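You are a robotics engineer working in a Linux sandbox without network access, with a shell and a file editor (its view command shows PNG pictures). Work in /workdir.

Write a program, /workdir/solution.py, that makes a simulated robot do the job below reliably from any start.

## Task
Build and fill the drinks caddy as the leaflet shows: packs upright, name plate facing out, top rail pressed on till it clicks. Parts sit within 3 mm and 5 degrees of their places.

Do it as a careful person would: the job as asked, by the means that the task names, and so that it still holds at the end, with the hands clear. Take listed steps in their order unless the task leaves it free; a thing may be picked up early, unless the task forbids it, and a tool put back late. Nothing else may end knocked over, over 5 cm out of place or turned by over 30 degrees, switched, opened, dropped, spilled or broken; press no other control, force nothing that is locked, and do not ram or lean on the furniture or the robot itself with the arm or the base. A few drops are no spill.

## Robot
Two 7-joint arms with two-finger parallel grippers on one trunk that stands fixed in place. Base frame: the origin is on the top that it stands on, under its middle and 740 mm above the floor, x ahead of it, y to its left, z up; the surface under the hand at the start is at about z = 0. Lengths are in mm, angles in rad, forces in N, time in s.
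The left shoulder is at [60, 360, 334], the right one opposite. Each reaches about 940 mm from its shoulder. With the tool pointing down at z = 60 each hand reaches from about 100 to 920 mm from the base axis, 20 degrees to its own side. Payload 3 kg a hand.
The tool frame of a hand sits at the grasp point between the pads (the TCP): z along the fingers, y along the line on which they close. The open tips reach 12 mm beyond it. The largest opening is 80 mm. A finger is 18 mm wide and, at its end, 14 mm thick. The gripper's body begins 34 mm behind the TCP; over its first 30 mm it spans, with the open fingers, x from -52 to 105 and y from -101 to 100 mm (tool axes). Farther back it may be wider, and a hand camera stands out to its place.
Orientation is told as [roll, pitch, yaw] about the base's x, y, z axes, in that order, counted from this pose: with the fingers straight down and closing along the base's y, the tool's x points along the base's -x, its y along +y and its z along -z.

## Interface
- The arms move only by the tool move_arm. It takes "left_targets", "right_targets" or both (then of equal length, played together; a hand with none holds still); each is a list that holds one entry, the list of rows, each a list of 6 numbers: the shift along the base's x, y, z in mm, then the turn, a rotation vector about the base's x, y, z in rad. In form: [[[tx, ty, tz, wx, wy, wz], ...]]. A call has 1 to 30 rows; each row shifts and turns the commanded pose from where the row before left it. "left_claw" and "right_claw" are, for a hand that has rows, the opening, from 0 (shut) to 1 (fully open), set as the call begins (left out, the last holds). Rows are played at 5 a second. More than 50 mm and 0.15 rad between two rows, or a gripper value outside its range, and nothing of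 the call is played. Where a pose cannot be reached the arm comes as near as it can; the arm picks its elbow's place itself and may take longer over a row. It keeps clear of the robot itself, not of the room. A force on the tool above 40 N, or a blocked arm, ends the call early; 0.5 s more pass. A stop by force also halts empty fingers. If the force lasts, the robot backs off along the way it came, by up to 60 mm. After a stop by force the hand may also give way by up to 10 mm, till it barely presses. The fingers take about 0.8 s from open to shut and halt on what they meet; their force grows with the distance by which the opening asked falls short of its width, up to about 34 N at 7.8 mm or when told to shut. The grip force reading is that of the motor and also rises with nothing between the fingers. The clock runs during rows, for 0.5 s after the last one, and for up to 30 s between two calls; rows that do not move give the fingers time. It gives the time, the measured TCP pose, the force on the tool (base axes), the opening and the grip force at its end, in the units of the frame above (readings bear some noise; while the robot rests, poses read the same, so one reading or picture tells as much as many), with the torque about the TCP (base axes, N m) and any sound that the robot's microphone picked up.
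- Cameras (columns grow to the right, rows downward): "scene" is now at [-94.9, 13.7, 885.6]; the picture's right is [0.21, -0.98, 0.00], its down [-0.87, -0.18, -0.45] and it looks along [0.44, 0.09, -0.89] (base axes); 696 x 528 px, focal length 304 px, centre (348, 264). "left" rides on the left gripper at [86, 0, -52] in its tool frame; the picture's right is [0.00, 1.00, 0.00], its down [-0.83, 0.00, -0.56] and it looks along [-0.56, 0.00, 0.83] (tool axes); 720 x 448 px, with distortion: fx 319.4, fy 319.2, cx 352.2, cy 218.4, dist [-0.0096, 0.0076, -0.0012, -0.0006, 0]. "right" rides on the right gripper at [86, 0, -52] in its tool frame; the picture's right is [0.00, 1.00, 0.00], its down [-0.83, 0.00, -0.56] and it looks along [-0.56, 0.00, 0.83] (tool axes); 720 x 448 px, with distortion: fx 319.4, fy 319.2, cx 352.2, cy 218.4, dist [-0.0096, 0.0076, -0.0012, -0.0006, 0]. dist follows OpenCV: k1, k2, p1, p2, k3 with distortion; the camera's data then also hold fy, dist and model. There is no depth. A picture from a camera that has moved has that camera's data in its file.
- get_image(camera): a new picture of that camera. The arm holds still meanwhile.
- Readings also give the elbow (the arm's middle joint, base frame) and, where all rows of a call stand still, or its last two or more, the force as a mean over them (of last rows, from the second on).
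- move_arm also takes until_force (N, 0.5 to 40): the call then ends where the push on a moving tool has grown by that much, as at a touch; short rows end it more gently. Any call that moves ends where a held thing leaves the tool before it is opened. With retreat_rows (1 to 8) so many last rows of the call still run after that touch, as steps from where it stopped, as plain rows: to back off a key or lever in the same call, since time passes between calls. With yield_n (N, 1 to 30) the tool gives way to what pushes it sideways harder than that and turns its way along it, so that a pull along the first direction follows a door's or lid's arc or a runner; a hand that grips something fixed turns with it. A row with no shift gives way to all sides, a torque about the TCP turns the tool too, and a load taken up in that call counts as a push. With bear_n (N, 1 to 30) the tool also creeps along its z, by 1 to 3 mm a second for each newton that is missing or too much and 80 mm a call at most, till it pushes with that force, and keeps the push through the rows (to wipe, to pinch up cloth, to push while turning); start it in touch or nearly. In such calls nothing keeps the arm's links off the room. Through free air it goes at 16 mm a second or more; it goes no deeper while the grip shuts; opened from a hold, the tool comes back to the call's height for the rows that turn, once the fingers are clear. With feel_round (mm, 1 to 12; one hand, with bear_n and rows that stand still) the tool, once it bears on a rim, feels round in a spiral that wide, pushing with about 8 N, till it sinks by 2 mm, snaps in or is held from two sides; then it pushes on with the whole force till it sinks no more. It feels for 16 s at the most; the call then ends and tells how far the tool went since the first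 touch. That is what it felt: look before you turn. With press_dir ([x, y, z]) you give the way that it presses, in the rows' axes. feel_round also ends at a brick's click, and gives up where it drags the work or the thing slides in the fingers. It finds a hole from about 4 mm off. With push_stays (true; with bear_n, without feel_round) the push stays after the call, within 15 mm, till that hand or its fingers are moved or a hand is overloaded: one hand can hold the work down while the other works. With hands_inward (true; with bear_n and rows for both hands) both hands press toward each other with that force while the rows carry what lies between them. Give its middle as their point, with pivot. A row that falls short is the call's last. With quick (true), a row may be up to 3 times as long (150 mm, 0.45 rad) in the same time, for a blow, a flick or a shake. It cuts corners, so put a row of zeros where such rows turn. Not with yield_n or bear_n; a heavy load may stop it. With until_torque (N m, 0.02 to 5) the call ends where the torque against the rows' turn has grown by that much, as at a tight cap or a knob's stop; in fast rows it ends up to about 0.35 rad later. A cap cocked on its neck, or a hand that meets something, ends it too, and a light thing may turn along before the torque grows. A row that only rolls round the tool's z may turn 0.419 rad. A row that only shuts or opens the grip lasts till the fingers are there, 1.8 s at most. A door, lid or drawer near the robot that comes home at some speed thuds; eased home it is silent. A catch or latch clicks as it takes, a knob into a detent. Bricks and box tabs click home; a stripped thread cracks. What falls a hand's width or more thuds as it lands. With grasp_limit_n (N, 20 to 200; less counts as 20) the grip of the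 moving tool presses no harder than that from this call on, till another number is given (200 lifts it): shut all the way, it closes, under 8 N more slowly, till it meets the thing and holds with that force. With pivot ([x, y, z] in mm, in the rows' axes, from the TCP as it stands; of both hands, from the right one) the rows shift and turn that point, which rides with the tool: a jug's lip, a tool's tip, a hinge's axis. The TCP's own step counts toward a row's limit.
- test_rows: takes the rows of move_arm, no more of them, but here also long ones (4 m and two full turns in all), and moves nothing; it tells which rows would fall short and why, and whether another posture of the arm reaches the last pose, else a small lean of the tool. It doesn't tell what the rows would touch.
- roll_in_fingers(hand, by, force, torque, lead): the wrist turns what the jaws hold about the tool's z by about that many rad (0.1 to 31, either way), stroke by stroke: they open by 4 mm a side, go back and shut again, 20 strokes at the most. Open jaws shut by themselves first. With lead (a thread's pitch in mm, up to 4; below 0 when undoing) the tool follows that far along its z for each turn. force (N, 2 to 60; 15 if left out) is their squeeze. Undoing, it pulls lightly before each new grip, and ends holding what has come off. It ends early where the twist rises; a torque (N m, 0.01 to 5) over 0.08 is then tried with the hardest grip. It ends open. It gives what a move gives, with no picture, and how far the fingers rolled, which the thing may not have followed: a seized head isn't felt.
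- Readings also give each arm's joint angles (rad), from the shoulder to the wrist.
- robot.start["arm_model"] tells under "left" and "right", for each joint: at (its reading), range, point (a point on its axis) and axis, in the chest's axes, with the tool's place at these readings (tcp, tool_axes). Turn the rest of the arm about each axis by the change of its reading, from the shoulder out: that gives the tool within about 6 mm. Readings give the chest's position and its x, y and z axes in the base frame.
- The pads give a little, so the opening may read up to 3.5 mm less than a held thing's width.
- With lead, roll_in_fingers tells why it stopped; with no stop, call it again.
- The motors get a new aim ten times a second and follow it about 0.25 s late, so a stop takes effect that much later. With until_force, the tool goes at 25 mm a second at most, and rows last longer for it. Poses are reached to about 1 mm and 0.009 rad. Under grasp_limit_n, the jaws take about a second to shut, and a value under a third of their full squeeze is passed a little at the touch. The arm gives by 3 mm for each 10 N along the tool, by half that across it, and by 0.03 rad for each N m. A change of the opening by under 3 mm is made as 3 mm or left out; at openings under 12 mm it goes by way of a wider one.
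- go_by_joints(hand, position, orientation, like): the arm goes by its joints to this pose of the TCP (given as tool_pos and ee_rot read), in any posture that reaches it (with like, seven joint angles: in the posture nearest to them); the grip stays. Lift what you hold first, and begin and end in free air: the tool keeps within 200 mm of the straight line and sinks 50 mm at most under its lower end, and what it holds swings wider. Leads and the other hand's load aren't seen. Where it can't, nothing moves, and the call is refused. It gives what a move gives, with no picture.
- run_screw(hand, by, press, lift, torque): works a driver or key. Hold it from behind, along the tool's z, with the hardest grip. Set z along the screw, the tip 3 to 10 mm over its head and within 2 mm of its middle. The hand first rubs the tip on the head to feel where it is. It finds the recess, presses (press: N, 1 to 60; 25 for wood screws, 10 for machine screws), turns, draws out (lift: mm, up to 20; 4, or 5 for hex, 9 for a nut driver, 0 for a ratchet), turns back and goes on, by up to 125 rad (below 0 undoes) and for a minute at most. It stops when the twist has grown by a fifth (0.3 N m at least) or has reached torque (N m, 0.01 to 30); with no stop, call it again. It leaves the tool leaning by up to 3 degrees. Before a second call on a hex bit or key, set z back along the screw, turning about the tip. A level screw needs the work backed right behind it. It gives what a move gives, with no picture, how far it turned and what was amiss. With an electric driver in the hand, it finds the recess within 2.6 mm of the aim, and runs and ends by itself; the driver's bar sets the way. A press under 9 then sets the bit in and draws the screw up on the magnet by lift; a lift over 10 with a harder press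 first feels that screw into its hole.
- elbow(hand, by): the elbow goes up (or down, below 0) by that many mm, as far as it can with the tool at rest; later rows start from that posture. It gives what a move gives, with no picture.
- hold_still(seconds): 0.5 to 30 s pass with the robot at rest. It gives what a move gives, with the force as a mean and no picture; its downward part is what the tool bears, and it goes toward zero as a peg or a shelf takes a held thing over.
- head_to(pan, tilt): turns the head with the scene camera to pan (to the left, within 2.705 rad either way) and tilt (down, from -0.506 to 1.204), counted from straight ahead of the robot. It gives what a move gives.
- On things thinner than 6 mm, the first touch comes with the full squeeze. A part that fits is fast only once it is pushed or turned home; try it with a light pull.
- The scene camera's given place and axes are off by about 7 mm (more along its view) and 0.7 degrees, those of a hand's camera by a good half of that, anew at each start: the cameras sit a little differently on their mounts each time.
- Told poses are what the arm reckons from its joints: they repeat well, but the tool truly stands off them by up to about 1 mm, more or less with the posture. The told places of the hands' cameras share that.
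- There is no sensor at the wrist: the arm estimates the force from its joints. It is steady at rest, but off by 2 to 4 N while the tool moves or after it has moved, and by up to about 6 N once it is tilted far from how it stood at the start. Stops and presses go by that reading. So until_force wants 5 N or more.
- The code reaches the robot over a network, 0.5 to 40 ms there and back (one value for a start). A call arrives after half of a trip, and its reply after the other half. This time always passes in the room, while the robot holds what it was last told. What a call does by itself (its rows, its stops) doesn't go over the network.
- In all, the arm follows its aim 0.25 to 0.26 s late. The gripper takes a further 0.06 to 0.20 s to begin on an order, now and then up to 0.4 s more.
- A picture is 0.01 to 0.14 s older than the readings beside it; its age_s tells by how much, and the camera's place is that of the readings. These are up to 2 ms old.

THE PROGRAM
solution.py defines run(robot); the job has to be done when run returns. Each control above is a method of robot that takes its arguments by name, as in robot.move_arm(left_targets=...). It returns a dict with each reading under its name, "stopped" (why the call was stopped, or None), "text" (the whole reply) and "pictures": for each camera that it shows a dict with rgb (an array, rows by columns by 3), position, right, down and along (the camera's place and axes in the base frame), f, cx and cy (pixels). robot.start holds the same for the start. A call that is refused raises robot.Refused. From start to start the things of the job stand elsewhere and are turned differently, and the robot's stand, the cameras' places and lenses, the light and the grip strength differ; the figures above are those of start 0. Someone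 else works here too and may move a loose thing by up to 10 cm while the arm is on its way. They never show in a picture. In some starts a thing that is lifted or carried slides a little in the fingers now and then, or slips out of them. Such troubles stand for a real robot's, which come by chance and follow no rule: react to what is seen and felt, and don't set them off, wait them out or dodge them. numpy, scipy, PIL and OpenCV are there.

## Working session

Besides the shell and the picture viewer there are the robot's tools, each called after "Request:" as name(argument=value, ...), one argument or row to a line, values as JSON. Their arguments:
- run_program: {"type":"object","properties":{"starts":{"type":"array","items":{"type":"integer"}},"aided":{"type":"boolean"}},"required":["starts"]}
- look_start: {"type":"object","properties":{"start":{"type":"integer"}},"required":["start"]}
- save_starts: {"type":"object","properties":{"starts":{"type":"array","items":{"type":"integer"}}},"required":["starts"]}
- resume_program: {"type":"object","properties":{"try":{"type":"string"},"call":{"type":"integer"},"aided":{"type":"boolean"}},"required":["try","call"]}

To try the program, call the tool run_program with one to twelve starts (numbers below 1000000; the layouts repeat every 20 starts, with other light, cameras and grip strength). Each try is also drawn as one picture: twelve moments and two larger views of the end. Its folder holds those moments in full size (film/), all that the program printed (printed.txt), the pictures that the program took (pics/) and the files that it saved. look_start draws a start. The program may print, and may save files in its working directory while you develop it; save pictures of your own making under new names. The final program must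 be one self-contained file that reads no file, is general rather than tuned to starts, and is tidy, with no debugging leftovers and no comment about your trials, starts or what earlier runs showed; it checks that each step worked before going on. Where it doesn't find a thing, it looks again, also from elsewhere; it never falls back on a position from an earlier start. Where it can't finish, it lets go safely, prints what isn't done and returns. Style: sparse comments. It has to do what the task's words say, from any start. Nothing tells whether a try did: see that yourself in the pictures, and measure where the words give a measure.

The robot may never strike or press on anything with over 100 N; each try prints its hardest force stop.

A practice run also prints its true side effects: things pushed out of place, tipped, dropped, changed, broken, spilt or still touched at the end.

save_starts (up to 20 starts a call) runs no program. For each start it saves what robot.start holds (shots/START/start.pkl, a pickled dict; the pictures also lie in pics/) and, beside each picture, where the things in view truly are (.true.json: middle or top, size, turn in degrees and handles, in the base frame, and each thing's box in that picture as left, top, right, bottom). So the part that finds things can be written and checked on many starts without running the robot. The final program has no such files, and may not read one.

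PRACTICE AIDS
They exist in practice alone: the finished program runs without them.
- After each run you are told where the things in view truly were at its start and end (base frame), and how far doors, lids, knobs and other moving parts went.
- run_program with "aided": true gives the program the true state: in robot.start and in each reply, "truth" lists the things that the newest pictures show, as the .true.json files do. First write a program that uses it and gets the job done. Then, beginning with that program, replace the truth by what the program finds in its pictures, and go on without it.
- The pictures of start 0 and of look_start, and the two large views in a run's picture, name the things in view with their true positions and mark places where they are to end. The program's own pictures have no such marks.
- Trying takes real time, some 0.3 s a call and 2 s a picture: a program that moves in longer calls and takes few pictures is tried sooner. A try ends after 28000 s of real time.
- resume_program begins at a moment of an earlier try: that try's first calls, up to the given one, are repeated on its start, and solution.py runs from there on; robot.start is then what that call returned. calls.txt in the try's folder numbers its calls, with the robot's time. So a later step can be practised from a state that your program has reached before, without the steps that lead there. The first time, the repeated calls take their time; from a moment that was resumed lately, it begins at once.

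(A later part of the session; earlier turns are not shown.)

```bash
cd /workdir && awk '/INSTALL middle/{f=1} f' runs/023_start62/log.txt | cut -c1-220 | head -40; echo; awk '/INSTALL name/{f=1} f' runs/023_start66/log.txt | cut -c1-200 | head -30; ls runs/023_start62 | tail -30 | tr '\n' ' '
```

```text
[139 299s r559] === INSTALL middle wall
[139 299s r559] TAKE middle wall left [365.7 399.4  10.1   0.   -0.1  92.7] grasp [  0.    0.   44.  180.  -11.5 180. ] w 16.0 cost 2.1 goal [245.8  74.7  10.6   0.    0.   -5.3]
[140 306s r564]     move_arm l 30 {'left_claw': 0.35} p [428.3, 283.5, 152.3] F [0.4, -3.8, 0.8] w 28.0 gf 0.0  
[141 310s r566]     move_arm l 17 {'left_claw': 0.35} p [367.7, 399.5, 93.9] F [1.6, -1.3, 1.2] w 28.0 gf 0.2  
[141 310s r566]       lag [ 0.69  0.1  -0.07 -0.06  0.05 -0.05] q [-0.02 -0.08 -0.09  2.95  0.61  0.34  0.92]
[142 310s r567] spot middle wall pic 38 True sup 0.91 [365.6 400.1  10.2  -0.    0.   92.6] moved [-0.15  0.71  0.09 -0.08 -0.03 -0.06] truth thick middle wall [366.0, 400.0, 44.0] d=[-0.5  0.1  0.2] yaw -87.0 tilt 0
[142 310s r567] close on middle wall left [365.6 400.1  10.2  -0.    0.   92.6] grasp [  0.    0.   44.  180.  -11.5 180. ] truth thick middle wall [366.0, 400.0, 44.0] d=[-0.5  0.1  0.2] yaw -87.0 tilt 0
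[143 312s r568]     move_arm l 4 {'until_force': 10} p [366.6, 400.1, 66.0] F [1.8, -2.3, 1.4] w 28.0 gf 0.0  
[143 312s r568]       lag [ 0.9  -0.03 -0.18 -0.03  0.01 -0.06] q [ 0.01  0.05 -0.07  2.91  0.85  0.27  0.73]
[144 314s r570]     move_arm l 3 {'until_force': 10} p [365.2, 400.4, 54.6] F [1.5, -1.5, 0.7] w 28.0 gf 0.0  
[144 314s r570]       lag [ 0.4   0.24  0.23 -0.07  0.03  0.  ] q [ 0.01  0.11 -0.04  2.88  0.96  0.25  0.63]
[145 314s r571]     move_arm l 1 {'left_claw': 0.0} p [365.3, 400.4, 54.6] F [1.5, -1.6, 0.9] w 16.0 gf 43.3  
[145 314s r571]       lag [ 0.5   0.24  0.23 -0.07  0.03  0.  ] q [ 0.01  0.11 -0.04  2.88  0.96  0.25  0.63]
[145 314s r571] closed True [  0.3   0.   44.4 180.  -11.5 180. ]
[146 316s r573]     move_arm l 4 {} p [365.2, 400.3, 94.4] F [0.5, -2.1, -1.8] w 0.0 gf 33.2 STOP in row 4 (left hand): the held thing left the tool 
[146 316s r573] PRINT middle wall: it slipped out of the fingers
[146 316s r573] FIND AGAIN middle wall [365.1 400.   50.    0.    0.   92.7]
[147 318s r575]     move_arm l 9 {'left_claw': 1.0} p [364.9, 463.8, 202.6] F [1.8, -3.0, 0.5] w 80.1 gf 0.0  
[147 318s r575]       lag [-0.03  0.28  0.17  0.14 -0.05 -0.02] q [-0.22 -0.24 -0.39  2.71  0.53  1.14  0.64]
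[149 322s r579]     move_arm l 14 {'left_claw': 1.0} p [355.5, 399.4, 211.5] F [0.1, -1.0, -1.6] w 80.1 gf 0.1  
[149 322s r579]       lag [ 0.2  -0.43 -0.16 -0.    0.07  0.  ] q [ 0.01 -0.37 -0.13  2.75 -0.09  1.11 -0.04]
[151 325s r582]     move_arm l 14 {'left_claw': 1.0} p [365.4, 336.9, 202.2] F [-0.9, 0.5, -0.1] w 80.1 gf 0.1  
[151 325s r582]       lag [ 0.15  0.13 -0.07 -0.   -0.    0.1 ] q [ 0.27 -0.35  0.13  2.83 -0.69  1.07 -0.71]
[153 329s r586]     move_arm l 16 {'left_claw': 1.0} p [447.3, 400.4, 195.7] F [1.5, -2.3, 0.0] w 80.1 gf 0.0  
[153 329s r586]       lag [ 0.2   0.29  0.1  -0.07  0.07  0.12] q [ 0.43 -0.28 -0.56  2.73 -0.24  0.66 -3.07]
[154 331s r588]     go_by_joints l 0 {'hand': 'left'} p [447.2, 400.6, 196.0] F [1.5, -2.1, 0.0] w 80.1 gf 0.1  
[155 331s r588]     move_arm l 1 {} p [447.2, 400.6, 196.0] F [1.4, -2.1, 0.0] w 80.1 gf 0.1  
[155 331s r588]       lag [ 0.1   0.49  0.4  -0.07  0.18  0.12] q [-0.09 -0.24 -0.02  2.74 -0.    0.65 -3.24]
[155 331s r588] STRAIGHTEN left [ 0.43 -0.28 -0.56  2.73 -0.24  0.66 -3.07] -> [-0.09 -0.24 -0.02  2.74 -0.    0.65 -3.24] lag [ 0.1   0.49  0.4  -0.07  0.18  0.12]
[156 331s r600] found again [356.  395.7  18.2  90.   -0.   92.8] truth thick middle wall [390.0, 397.0, 18.0] d=[-0.1  0.3  0.2] yaw -87.0 tilt 90
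[156 331s r600] PRINT middle wall: no grip suits it
[156 331s r601] PRINT middle wall: no grip suits it
[156 331s r602] PRINT middle wall: no grip suits it
[156 331s r604] PRINT middle wall: no grip suits it
[156 331s r606] PRINT middle wall: no grip suits it
[156 331s r608] PRINT middle wall: no grip suits it
[156 331s r610] PRINT middle wall: no grip suits it
[156 331s r610] PRINT Not finished: the middle wall would not go in
[157 349s r619]     move_arm l 30 {} p [470.0, 741.9, 273.5] F [1.1, -1.9, -0.3] w 80.1 gf 0.1  
[157 349s r619]       lag [-0.06 -0.08 -0.23 -0.08 -0.07 -0.08] q [-0.51  0.1  -0.24  2.1   0.03  0.94 -0.02]

[57 103s r270] === INSTALL name plate
[58 126s r280]     move_arm r 12 {'right_claw': 1.0} p [378.9, -271.0, 197.7] F [-0.3, 1.8, -1.0] w 80.1 gf 0.1  
[58 126s r280]       lag [-0.08 -0.26 -0.25 -0.   -0.    0.04] q [ 0.32 -0.44 -0.06  2.91 -0.04  0.67 -3.24]
[59 126s r281] spot name plate pic 22 True sup 0.86 [ 318.  -294.9    9.9    0.    -0.    89.5] moved [-0.16 -0.02 -0.27  0.01 -0.02 -0.42] truth name plate [318.0, -295.0, 27.0] d=[-0.   0.1 -0.1] ya
[60 128s r283]     move_arm r 5 {'right_claw': 1.0} p [383.7, -295.9, 198.2] F [-1.3, 0.8, 0.5] w 80.1 gf 0.1  
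[60 128s r283]       lag [ 0.02  0.3   0.08  0.23  0.17 -0.23] q [ 0.22 -0.44 -0.03  2.91 -0.02  0.67 -2.93]
[61 128s r284] spot name plate pic 23 True sup 0.83 [ 317.7 -294.8   10.     0.     0.    90.1] moved [-0.27  0.12  0.05 -0.    0.01  0.61] truth name plate [318.0, -295.0, 27.0] d=[-0.3  0.2 -0. ] ya
[61 128s r284] PRINT name plate: neither of its faces can be seen
[62 129s r285]     move_arm r 5 {'right_claw': 1.0} p [378.5, -270.4, 198.2] F [0.3, -3.1, -0.3] w 80.1 gf 0.0  
[62 129s r285]       lag [-0.01 -0.14  0.3   0.06  0.15 -0.13] q [ 0.34 -0.44 -0.08  2.91 -0.05  0.67 -3.23]
[63 129s r286] spot name plate pic 24 True sup 0.86 [ 317.7 -295.     9.9   -0.    -0.    89.8] moved [-0.03 -0.23 -0.11  0.01 -0.02 -0.33] truth name plate [318.0, -295.0, 27.0] d=[-0.3  0.  -0.1] ya
[64 131s r288]     move_arm r 5 {'right_claw': 1.0} p [383.2, -295.7, 197.9] F [0.0, -0.6, -0.4] w 80.1 gf 0.1  
[64 131s r288]       lag [-0.04  0.18  0.    0.11  0.17  0.21] q [ 0.24 -0.44 -0.05  2.92 -0.03  0.67 -2.93]
[65 131s r289] spot name plate pic 25 True sup 0.83 [ 317.9 -294.8    9.9    0.     0.    89.9] moved [ 0.2   0.2   0.09 -0.01  0.01  0.11] truth name plate [318.0, -295.0, 27.0] d=[-0.1  0.2 -0.1] ya
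[65 131s r289] PRINT name plate: neither of its faces can be seen
[66 133s r290]     move_arm r 5 {'right_claw': 1.0} p [378.3, -270.7, 197.7] F [0.5, -1.4, 0.7] w 80.1 gf 0.1  
[66 133s r290]       lag [-0.47 -0.17 -0.17 -0.09  0.21  0.26] q [ 0.35 -0.44 -0.09  2.91 -0.07  0.67 -3.22]
[67 133s r292] spot name plate pic 26 True sup 0.85 [ 317.9 -295.1    9.9    0.    -0.    89.5] moved [ 0.03 -0.32 -0.04  0.01 -0.   -0.38] truth name plate [318.0, -295.0, 27.0] d=[-0.1 -0.1 -0.1] ya
[68 134s r293]     move_arm r 5 {'right_claw': 1.0} p [383.4, -295.4, 197.3] F [-0.2, -0.1, -0.3] w 80.1 gf 0.1  
[68 134s r293]       lag [-0.01  0.76 -0.57  0.11  0.29  0.14] q [ 0.25 -0.44 -0.07  2.91 -0.04  0.67 -2.92]
[69 134s r294] spot name plate pic 27 True sup 0.83 [ 317.9 -294.6   10.     0.     0.    90.2] moved [ 0.02  0.46  0.05 -0.01  0.    0.74] truth name plate [318.0, -295.0, 27.0] d=[-0.1  0.4 -0. ] ya
[69 134s r294] PRINT name plate: neither of its faces can be seen
[70 136s r296]     move_arm r 6 {'right_claw': 1.0} p [378.3, -270.3, 197.8] F [0.7, -3.6, -0.4] w 80.1 gf 0.0  
[70 136s r296]       lag [-0.36 -0.29 -0.09 -0.07  0.16 -0.16] q [ 0.34 -0.44 -0.08  2.91 -0.05  0.67 -3.23]
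[71 136s r297] spot name plate pic 28 True sup 0.85 [ 317.5 -294.9    9.8    0.    -0.    90.2] moved [-0.37 -0.26 -0.12  0.    0.   -0.08] truth name plate [318.0, -295.0, 27.0] d=[-0.5  0.1 -0.2] ya
[72 138s r298]     move_arm r 5 {'right_claw': 1.0} p [382.9, -295.4, 197.6] F [-0.2, 1.1, 0.5] w 80.1 gf 0.1  
[72 138s r298]       lag [-0.56  0.21 -0.29  0.06  0.29 -0.16] q [ 0.24 -0.44 -0.05  2.92 -0.03  0.67 -2.92]
[73 138s r299] spot name plate pic 29 True sup 0.83 [ 317.6 -294.8    9.9    0.     0.    90.2] moved [ 0.02  0.07  0.09 -0.    0.01  0.06] truth name plate [318.0, -295.0, 27.0] d=[-0.4  0.2 -0.1] ya
[73 138s r300] PRINT name plate: neither of its faces can be seen
[74 139s r301]     move_arm r 5 {'right_claw': 1.0} p [378.0, -270.3, 198.0] F [0.2, -2.9, -1.2] w 80.1 gf 0.0  
o027_grasp_nameplate.jpg o027_spot_base.jpg o028_grasp_nameplate.jpg o028_spot_base.jpg o029_sits_nameplate.jpg o029_spot_base.jpg o030_spot_longside.jpg o031_grasp_longside.jpg o031_spot_base.jpg o032_grasp_longside.jpg o032_spot_base.jpg o033_sits_longside.jpg o033_spot_base.jpg o034_spot_longside.jpg o035_grasp_longside.jpg o035_spot_base.jpg o036_grasp_longside.jpg o036_spot_base.jpg o037_sits_longside.jpg o037_spot_base.jpg o038_spot_middlewall.jpg o042_again_middlewall.jpg pics printed.txt solution.py state_0055.pkl state_0091.pkl state_0115.pkl state_0139.pkl views.pkl 
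```

View /workdir/runs/023_start62/film.png

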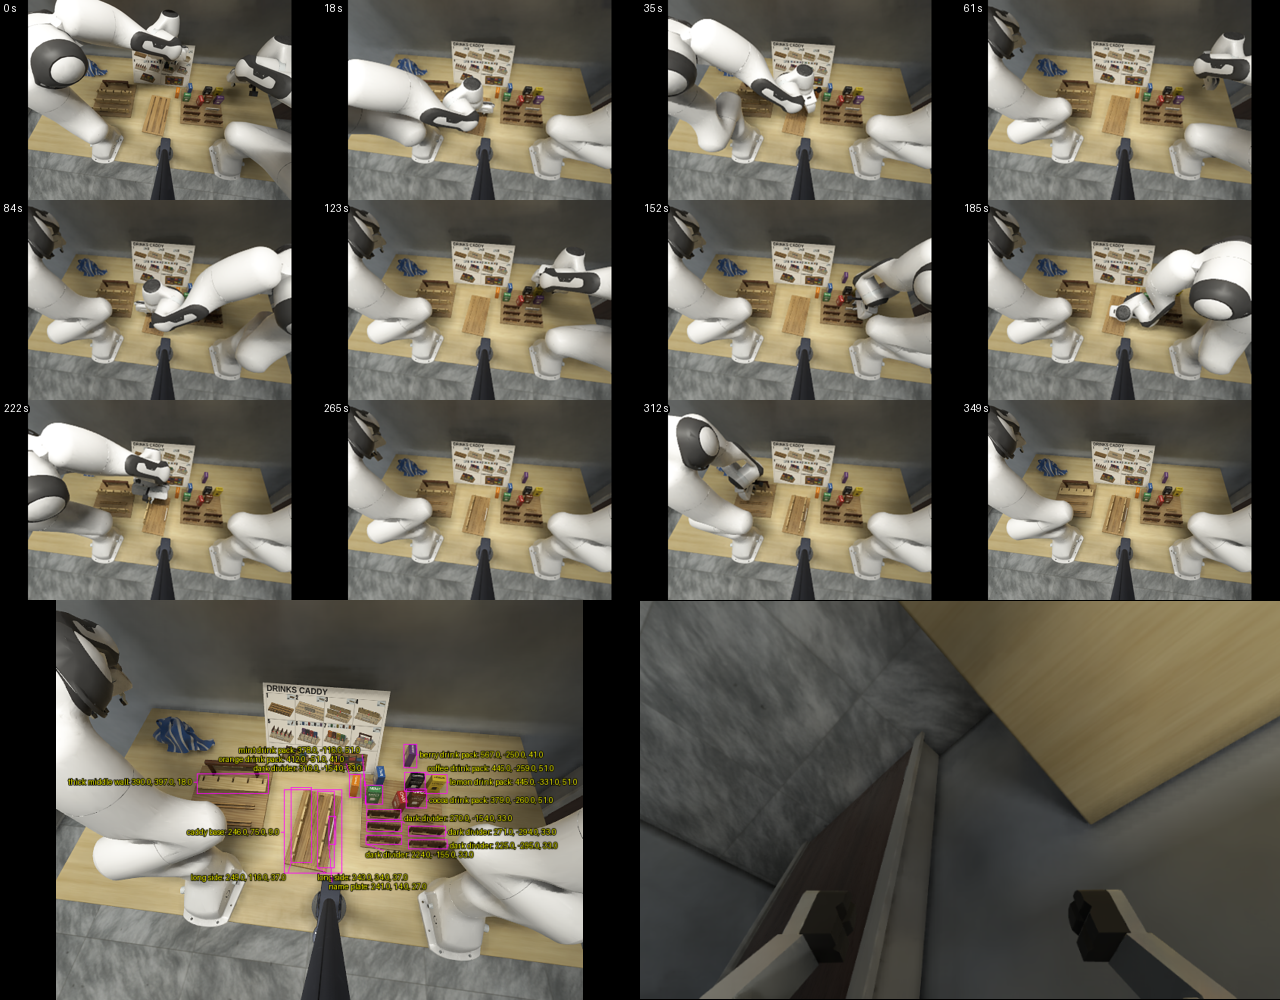

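```bash
cd /workdir && cat src/b_parts.py src/d_search.py
```

```text
# ---------------------------------------------------------------- parts (mm; x along the part, z up from its foot)

TRAY_TOP, BASE_TOP, GROOVE_FLOOR, WALL_TOP = 10.0, 18.0, 10.0, 64.0
FLOORS = (0, TRAY_TOP, BASE_TOP)
SIDE_Y, PLATE_Y, ROW_Y = 41.0, -61.0, 23.0
NOTCH_X = (-112.0, -56.0, 0.0, 56.0, 112.0)
CELL_X = (-84.0, -28.0, 28.0, 84.0)
PEG_X, PEG_HEIGHT, NOTCH_DEPTH, NOTCH_HALF, BEVEL = 84.0, 14.0, 23.2, 3.6, 1.5
BACK_ROW = ("berry", "coffee", "chai", "malt")
FRONT_ROW = ("orange", "cocoa", "lemon", "mint")
TINTS = {"berry": (0.34, 0.26), "coffee": (0.10, -0.17), "chai": (0.81, -0.23), "malt": (-0.20, 0.25),
         "orange": (0.49, -0.87), "cocoa": (0.41, -0.37), "lemon": (0.17, -1.14), "mint": (-0.29, -0.47)}


def slot_shape():
    shape = Shape([box((-138, 138), (-70, 70), (0, BASE_TOP))])
    shape.rim(around(0, 45.5), around(PLATE_Y, 2.65), BASE_TOP, hole=True, bright=1)
    return shape


def base_shape():
    shape = slot_shape()
    shape.rim((-138, 138), (-70, 70), BASE_TOP)
    for y, half in ((-SIDE_Y, 3.75), (0, 8.75), (SIDE_Y, 3.75)):
        shape.rim(around(0, 127.75), around(y, half), BASE_TOP, hole=True, bright=1)
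    return shape


def leaflet_shape():
    shape = Shape([box((-210, 210), (0, 4), (0, 297))])
    for side in (-1, 1):
        shape.edge((210 * side, 0, 3), (210 * side, 0, 294), -EY, side * EX, bright=1)
    shape.edge((-208, 0, 297), (208, 0, 297), -EY, EZ, bright=1)
    shape.edge((-208, 0, 0), (208, 0, 0), -EY, -EZ)
    return shape


def block_shape(length, thickness, height):
    x, y = around(0, length / 2), around(0, thickness / 2)
    shape = Shape([box(x, y, (0, height))])
    shape.rim(x, y, height)
    shape.rim(x, y, 0, up=-1)
    shape.uprights(x, y, (1, height - 1))
    return shape


def wall_shape(thickness, pegs=()):
    y, top = around(0, thickness / 2), WALL_TOP - GROOVE_FLOOR
    floor = top - NOTCH_DEPTH
    ends = [-127] + [x + s * NOTCH_HALF for x in NOTCH_X for s in (-1, 1)] + [127]
    teeth = list(zip(ends[::2], ends[1::2]))
    shape = Shape([box((-127, 127), y, (0, floor))] + [box(x, y, (floor, top)) for x in teeth]
                  + [box(around(x, 4), (-4, 4), (top, top + PEG_HEIGHT)) for x in pegs])
    for x in teeth:
        shape.rim(np.where(np.abs(x) < 127, x + np.array([BEVEL, -BEVEL]), x), y, top)
    for x in NOTCH_X:
        for s in (-1, 1):
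            lip = x + s * NOTCH_HALF
            shape.edge((lip, y[0] + 0.8, top - BEVEL), (lip, y[1] - 0.8, top - BEVEL), (EZ - s * EX) / np.sqrt(2), -s * EX)
        shape.uprights(around(x, NOTCH_HALF), y, (floor + 1, top - 2), notch=True)
        for side in y:
            shape.edge((x - 3, side, floor), (x + 3, side, floor), EZ, np.sign(side) * EY)
    shape.uprights((-127, 127), y, (9, top - 2))
    shape.posts = [(x, 3.95, top + 2, top + PEG_HEIGHT - 2) for x in pegs]
    return shape


def divider_shape():
    y, top = (-3, 3), WALL_TOP - BASE_TOP
    notches = [around(-SIDE_Y, NOTCH_HALF), around(0, 5 + NOTCH_HALF), around(SIDE_Y, NOTCH_HALF)]
    ends = [-53, *np.ravel(notches), 53]
    shape = Shape([box((-53, 53), y, (NOTCH_DEPTH, top))]
                  + [box(x, y, (0, NOTCH_DEPTH)) for x in zip(ends[::2], ends[1::2])])
    bevelled = around(0, 52.85), around(0, 2.85)
    shape.rim(*bevelled, top - 0.15)
    shape.uprights(*bevelled, (1, top - 1))
    for side in (-1, 1):
        shape.edge((52.85 * side, -2.2, 0.15), (52.85 * side, 2.2, 0.15), side * EX, -EZ)
    for x in notches:
        shape.uprights(x, y, (10, NOTCH_DEPTH - 1), notch=True)
        for side in y:
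            shape.edge((x[0] + 1, side, NOTCH_DEPTH), (x[1] - 1, side, NOTCH_DEPTH), -EZ, np.sign(side) * EY)
    return shape


def rail_shape():
    x, y, z = around(0, 93.4), around(0, 7.6), (58.0, 72.4)
    shape = Shape([box(x, y, z)] + [box(around(s * PEG_X, 6), (-6, 6), (0, z[0])) for s in (-1, 1)])
    shape.rim(x, y, z[1], trim=2)
    shape.rim(x, y, z[0], up=-1, trim=2)
    shape.uprights(x, y, (z[0] + 2, z[1] - 2))
    for s in (-1, 1):
        shape.posts.append((s * PEG_X, 7.9, 3, z[0] - 3))
        for angle in np.arange(8) * PI / 4:
            out = rot(EZ * angle) @ EX
            middle, half = s * PEG_X * EX + 7.7 * out, 2.2 * np.cross(EZ, out)
            shape.edge(middle - half, middle + half, -EZ, out)
    return shape


def built_shape(parts):
    """The base with the edges of the given (shape, pose) parts added, and without the rims that they fill."""
    built = Shape(BASE.boxes)
    built.edges = BASE.edges
    for shape, T in parts:
        local = apply(inv(T), (built.edges[:, :3] + built.edges[:, 3:6]) / 2)
        covered = ((local > shape.lo - 1.5) & (local < shape.hi + 1.5)).all(1) & (built.edges[:, 12] > 0)
        e = shape.edges
        added = np.c_[apply(T, e[:, :3]), apply(T, e[:, 3:6]), e[:, 6:9] @ T[:3, :3].T, e[:, 9:12] @ T[:3, :3].T, e[:, 12]]
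        built.edges = np.vstack([built.edges[~covered], added])
    return built


BASE, SIDE, MIDDLE = base_shape(), wall_shape(6), wall_shape(16, (-PEG_X, PEG_X))
DIVIDER, RAIL = divider_shape(), rail_shape()
PLATE, PACK, SLOT, LEAFLET = block_shape(90, 4.2, 34), block_shape(45.3, 25.3, 82), slot_shape(), leaflet_shape()
TRAY = Shape([box((-141, 141), (-141, 141), (0, TRAY_TOP))])
RESTS = (np.eye(3), rot(EX * PI / 2), rot(EY * PI / 2))
ABOUT_FACE, HEAD_DOWN = flat(0, 0, 0, PI), pose((0, 0, 82), rot(EY * PI))
LEAFLET_LEAN, LEAFLET_X = np.radians(30), 492.0

# The hand in the tool's axes: palm, body, camera, the box opposite it, flange, round wrist.
HAND = np.array([box((-20, 20), (-101, 101), (-58, -34)), box((-31, 31), (-103, 103), (-105, -58)),
                 box((20, 106), (-18, 18), (-95, -36)), box((-53, -20), (-20, 20), (-90, -45)),
                 box((-52, 52), (-52, 52), (-165, -105)),
                 *(box(around(0, x), around(0, y), (-290, -165)) for x, y in ((70, 36), (57, 57), (36, 70)))])
# The room that the hand's camera needs to see what is held.
LENS = np.array([box((70, 100), (-10, 10), (-60, -30))])

# The room: table, back wall, shelf, the robot's camera mast with its foot, and its two round columns.
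ROOM = np.array([box((-200, 900), (-1200, 1200), (-100, 0)), box((728, 900), (-1200, 1200), (0, 900)),
                 box((425, 900), (-1200, 1200), (640, 900)),
                 box((-120, 12), (-18, 18), (0, 900)), box((-120, 69), (-27, 27), (0, 104)), box((-60, 60), (-55, 55), (0, 60)),
                 *(box((-100, x), around(y, half), (0, 400)) for y in (-360, 360) for x, half in ((135, 35), (120, 62), (98, 80)))])


def finger_boxes(width):
    """Both fingers in the tool's axes, as stacked boxes."""
    steps = ((12, 2, 0, 15), (2, -7, 0, 18), (-7, -20, 7, 23), (-20, -40, 10, 27))
    return np.array([box((-10, 10), sorted((s * (width / 2 + inner), s * (width / 2 + outer))), (z1, z0))
                     for s in (-1, 1) for z0, z1, inner, outer in steps])


def pads_shape(width):
    """The edges of the dark pads that the hand's camera sees, in the tool's axes."""
    shape, w = Shape([box((0, 1), (0, 1), (-200, -199))]), width / 2
    for s in (-1, 1):
        shape.edge((8.25, s * (w + 1), 9.2), (8.25, s * (w + 7), 9.2), EX, EZ, -1)
        shape.edge((-8.25, s * (w + 1), -6.4), (-8.25, s * (w + 6), -6.4), -EZ, -EX, -1)
        shape.edge((8.25, s * (w + 9.45), -4.5), (8.25, s * (w + 9.45), 7), EX, s * EY, -1)
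        shape.edge((6, s * (w + 7.93), -6.4), (-6, s * (w + 7.93), -6.4), -EZ, s * EY, -1)
    return shape


def hand(poses, width):
    return solids(np.vstack([HAND, finger_boxes(width)]), poses)


def levelled(shape, T):
    """T laid exactly on the floor that it nearly rests on, if there is one."""
    k = np.abs(T[2, :3]).argmax()
    tilt = np.cross(T[:3, k] * np.sign(T[2, k]), EZ)
    middle = (shape.lo + shape.hi) / 2
    level = nudged(T @ pose(middle), np.r_[0, 0, 0, tilt]) @ pose(-middle)
    lift = min(np.array(FLOORS) - apply(level, [shape.lo, shape.hi])[:, 2].min(), key=abs)
    return shifted(level, EZ * lift) if abs(lift) < 2.5 and norm(tilt) < 0.03 else T


class Thing:
    def __init__(self, name, shape, T):
        self.name, self.shape, self.T = name, shape, T
        self.home, self.lost, self.missed = None, False, []

    @property
    def middle(self):
        return apply(self.T, (self.shape.lo + self.shape.hi) / 2)

    @property
    def boxes(self):
        """The room that it claims. A pack in its cell yields a little to a finger's back."""
        return self.shape.boxes - GROW * EY * 4.4 * (self.shape is PACK and self.home is not None)


# ---------------------------------------------------------------- searching the pictures

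DIRECTIONS = 24


def ridges(rgb):
    """For each direction, counted from down the rows, how clearly an edge runs that way at each pixel."""
    image = cv2.GaussianBlur(np.log(rgb + 12), (0, 0), 0.7)
    gx, gy = (cv2.Sobel(image, cv2.CV_32F, *order) / 8 for order in ((0, 1), (1, 0)))
    xx, xy, yy = (cv2.blur((a * b).mean(2), (2, 2)) for a, b in ((gx, gx), (gx, gy), (gy, gy)))
    scale = 1 / (0.5 * (xx + yy) + 0.5 * cv2.dilate(xx + yy, np.ones((3, 3))) + 0.03 ** 2)
    return [np.maximum(((yy - xx) * float(np.cos(angle)) - 2 * xy * float(np.sin(angle))) * scale, 0) ** 2
            for angle in np.arange(DIRECTIONS) * 2 * PI / DIRECTIONS]


class Level:
    """What the views agree to see in one level plane: edge strength by direction, on a grid."""

    def __init__(self, views, z, region, step, blur=3):
        self.z, self.step = z, step
        self.xs, self.ys = (np.arange(lo, hi, step) for lo, hi in region)
        grid = np.stack(np.meshgrid(self.xs, self.ys, [z], indexing="ij"), -1)[:, :, 0]
        self.strength, count = np.zeros((DIRECTIONS,) + grid.shape[:2], np.float32), np.float32(0.7)
        for view in views:
            uv = view.project(grid)
            seen = cv2.erode(view.open_at(uv), np.ones((3, 3)))
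            self.strength += [cv2.dilate(ridge * seen, np.ones((blur, blur))) for ridge in ridges(view.sample(uv))]
            count = count + seen
        self.strength /= count

    def match(self, lines, yaws):
        """For each grid point, how well an outline (rows of middle and direction) fits there at best, and its yaw."""
        lengthwise = np.abs(lines[:, 2 + np.abs(lines[:, 2:]).sum(0).argmax()]) > 0.5
        weights = np.where(lengthwise, 0.7 / lengthwise.sum(), 0.3 / (~lengthwise).sum()).astype(np.float32)
        pad = int(norm(lines[:, :2]).max() / self.step) + 2
        padded = np.pad(self.strength, ((0, 0), (pad, pad), (pad, pad)))
        rows, columns = self.strength.shape[1:]
        best, turned = np.zeros((2, rows, columns), np.float32)
        for yaw in yaws:
            R = rot(EZ * yaw)[:2, :2]
            offsets = np.rint(lines[:, :2] @ R.T / self.step).astype(int) + pad
            kinds = np.rint((np.arctan2(lines[:, 3], lines[:, 2]) + yaw) / PI * DIRECTIONS).astype(int)
            score = np.zeros_like(best)
            for (i, j), k, weight in zip(offsets, kinds % DIRECTIONS, weights):
                score += weight * padded[k, i:i + rows, j:j + columns]
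            turned[score > best] = yaw
            best = np.maximum(best, score)
        return best, turned

    def peaks(self, score, turned, count, half):
        """The best places, at most two within each outline of these half sizes."""
        size = 2 * int(4 / self.step) + 1
        i, j = np.nonzero((score >= cv2.dilate(score, np.ones((size, size)))) & (score > 0))
        found = []
        for k in np.argsort(-score[i, j])[:30 * count]:
            T = flat(self.xs[i[k]], self.ys[j[k]], self.z, turned[i[k], j[k]])
            if sum((np.abs(apply(inv(other), T[:3, 3])[:2]) < half + 4).all() for other in found) < 2:
                found.append(T)
            if len(found) == count:
                break
        return found


def top_outline(shape, R=np.eye(3)):
    """For a shape resting with axes R: the edges of its upper face, and the heights of that face and of its foot."""
    a, b = shape.edges[:, :3] @ R.T, shape.edges[:, 3:6] @ R.T
    middle = (shape.lo + shape.hi) / 2 @ R.T
    level = np.abs(a[:, 2] - b[:, 2]) < 0.1
    top = a[level, 2].max()
    upper = level & (a[:, 2] > top - 0.5)
    lines = np.c_[((a + b) / 2 - middle)[upper, :2], ((b - a) / norm(b - a)[:, None])[upper, :2]]
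    return lines, pose((-middle[0], -middle[1], -top), R), top - (np.array([shape.lo, shape.hi]) @ R[2]).min()


def candidates(views, shape, floor, region, count, R=np.eye(3), step=1.5, yaws=(0, PI), blur=3):
    """Poses where the shape may rest on the floor height, the likeliest first."""
    lines, below, height = top_outline(shape, R)
    reach = norm(lines[:, :2]).max()
    level = Level(views, floor + height, np.array(region) + (-reach, reach), step, blur)
    score, turned = level.match(lines[::len(lines) // 80 + 1], np.arange(*yaws, blur * step / reach))
    return [T @ below for T in level.peaks(score, turned, count, np.abs(lines[:, :2]).max(0))]


def likeness(view, strength, edges, poses):
    """For each pose, the summed strength along the edges that face the camera, and their number."""
    R, ray = poses[:, :3, :3].transpose(0, 2, 1), poses[:, None, :3, 3] - view.camera[:3, 3]
    a, b = (edges[:, k:k + 3] @ R + poses[:, None, :3, 3] for k in (0, 3))
    eye = -ray @ poses[:, :3, :3]
    facing = np.minimum(*(((edges[:, :3] - eye) * edges[:, k:k + 3]).sum(2) for k in (6, 9))) < 0
    a, b = view.project(a), view.project(b)
    kind = np.rint(np.arctan2(*np.moveaxis(b - a, -1, 0)) / PI * DIRECTIONS).astype(int) % DIRECTIONS
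    column, row = np.moveaxis(np.clip((a + b) / 2, 0, view.size - 1).astype(int), -1, 0)
    value = strength[kind, row, column] * (facing & view.frames((a + b) / 2))
    return np.array([value.sum(1), (value != 0).sum(1)])


def hunt(views, shape, poses, sway, count, axes=np.eye(3)):
    """The poses that suit the edges best, found by letting the better of many poses stray, less in each round."""
    random, middle = np.random.default_rng(0), pose((shape.lo + shape.hi) / 2)
    found, turn = [np.array(ridges(view.rgb)) for view in views], np.kron(np.eye(2), axes)
    for slack in (6, 4, 3, 2, 1):
        edges, total = shape.edges[::len(shape.edges) // (40 + 240 // slack) + 1], 0
        for view, strength in zip(views, found):
            strength = np.array([cv2.blur(cv2.dilate(ridge, np.ones((slack + 1,) * 2)), (slack,) * 2) for ridge in strength])
            strength -= np.array([cv2.blur(ridge, (41, 41)) for ridge in strength]) + 0.05
            total += np.hstack([likeness(view, strength, edges, poses[k:k + 2000]) for k in range(0, len(poses), 2000)])
        poses = distinct(shape, poses[np.argsort(-total[0] / np.sqrt(total[1] + 10))[:3000]], 100 if slack > 1 else count)
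        if slack > 1:
            twists = random.normal(size=(100, len(poses), 6)) * sway * slack / 6 @ turn.T
            twists[0] = 0
            poses = (twisted(poses @ middle, twists) @ inv(middle)).reshape(-1, 4, 4)
    return poses


def distinct(shape, poses, count, apart=4.0):
    """The first poses that each put the shape's corners somewhere else."""
    corners = np.where(CORNERS > 0, shape.hi, shape.lo) @ poses[:, :3, :3].transpose(0, 2, 1) + poses[:, None, :3, 3]
    kept, left = [], np.ones(len(poses), bool)
    while left.any() and len(kept) < count:
        kept.append(left.argmax())
        left &= norm(corners - corners[kept[-1]]).max(1) > apart
    return poses[kept]


def overlaps(shape, T, others, by=2.0):
    return any(separation(solids(shape.boxes, T), solids(other.boxes, at), 1) < -by for other, at in others)


def polish(views, shape, T, screens, may_lean):
    """The pose near T that the pictures bear out best, after its support."""
    T = fit(views, shape, snap(views, shape, T, (3, 3, 1.5, 0, 0, 0.02), screens), RESTING, screens)
    score = support(views, shape, T, screens)
    if may_lean and score > 0.35:
        turn = 18 / np.max(shape.hi - shape.lo)
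        leant = fit(views, shape, snap(views, shape, T, (3, 3, 3, turn, turn, turn), screens), ANYHOW, screens)
        if support(views, shape, leant, screens) > score + 0.05:
            return support(views, shape, leant, screens), leant
    return score, T


def search(views, shape, region, count, floors, rests, screens):
    """Up to count poses where the pictures show the shape, apart from the screens and each other, after their supports."""
    rough = [fit(views, shape, T, spreads=(3, 2, 1.3, 1)) for floor in floors for R in rests
             for T in candidates(views, shape, floor, region, 2 * count + 2, R)]
    solid = [screen for screen in screens if screen[0] is not BASE]
    kept = []
    for T in sorted(rough, key=lambda T: -support(views, shape, T)):
        if len(kept) < count and not overlaps(shape, T, solid + kept):
            kept.append((shape, T))
    found = [polish(views, shape, T, [*screens, *kept[:k], *kept[k + 1:]], len(rests) > 1) for k, (_, T) in enumerate(kept)]
    found.sort(key=lambda item: -item[0])
    return [(score, T) for k, (score, T) in enumerate(found)
            if not overlaps(shape, T, [*screens, *((shape, better) for _, better in found[:k])], 3)]


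def patches(views, shape, T, axis, side, screens):
    """One face of a block as each view shows it: colours at about 2 mm, which of them are seen, and how squarely."""
    half = (shape.hi - shape.lo) / 2
    spans = [np.linspace(2 - h, h - 2, int(h)) for h in np.delete(half, axis)]
    grid = np.insert(np.stack(np.meshgrid(*spans, indexing="ij"), -1), axis, side * half[axis], -1)
    points = apply(T, grid + shape.lo + half)
    for view in views:
        ray = view.camera[:3, 3] - points.mean((0, 1))
        facing = side * ray @ T[:3, axis] / norm(ray)
        if facing > 0.25:
            seen = view.sees(points.reshape(-1, 3), screens).reshape(points.shape[:2])
            if seen.mean() > 0.3:
                yield view.sample(view.project(points)), seen, facing


def tint_of(views, T, screens):
    """A pack's colour, as the logarithms of red and of blue over green."""
    total, weight = np.zeros(2), 1e-6
    for axis, side in itertools.product(range(3), (-1, 1)):
        for rgb, seen, facing in patches(views, PACK, T, axis, side, screens):
            w = facing ** 2 * np.sqrt(seen.sum())
            total += w * np.median(np.log((rgb[seen][:, [0, 2]] + 5) / (rgb[seen][:, 1:2] + 5)), 0)
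            weight += w
    return total / weight


def uprightness(views, T, screens):
    """Above 0 where the cup that is printed on a pack's wide faces lies in the half that T takes for the lower."""
    votes = []
    for side in (-1, 1):
        for rgb, seen, facing in patches(views, PACK, T, 1, side, screens):
            if seen[3:-3, 14:27].mean() > 0.9:
                grey = np.log(rgb.mean(2) + 8)
                ink = np.abs(grey[9:14].mean(0) - (grey[:2].mean(0) + grey[-2:].mean(0)) / 2)
                lower, upper = ink[13:18].mean(), ink[-18:-13].mean()
                votes.append(facing * (lower - upper) / (lower + upper + 0.1))
    return sum(votes)


def lettering(views, T, side, screens):
    """How strongly one face of the name plate is printed, or None if no view shows it."""
    marks = []
    for rgb, seen, _ in patches(views, PLATE, T, 1, side, screens):
        if seen[5:-5, 6:13].mean() > 0.8:
            marks.append(np.abs(np.diff(np.log(rgb.mean(2) + 8), axis=0))[5:-5, 6:13].mean())
    return max(marks, default=None)
```

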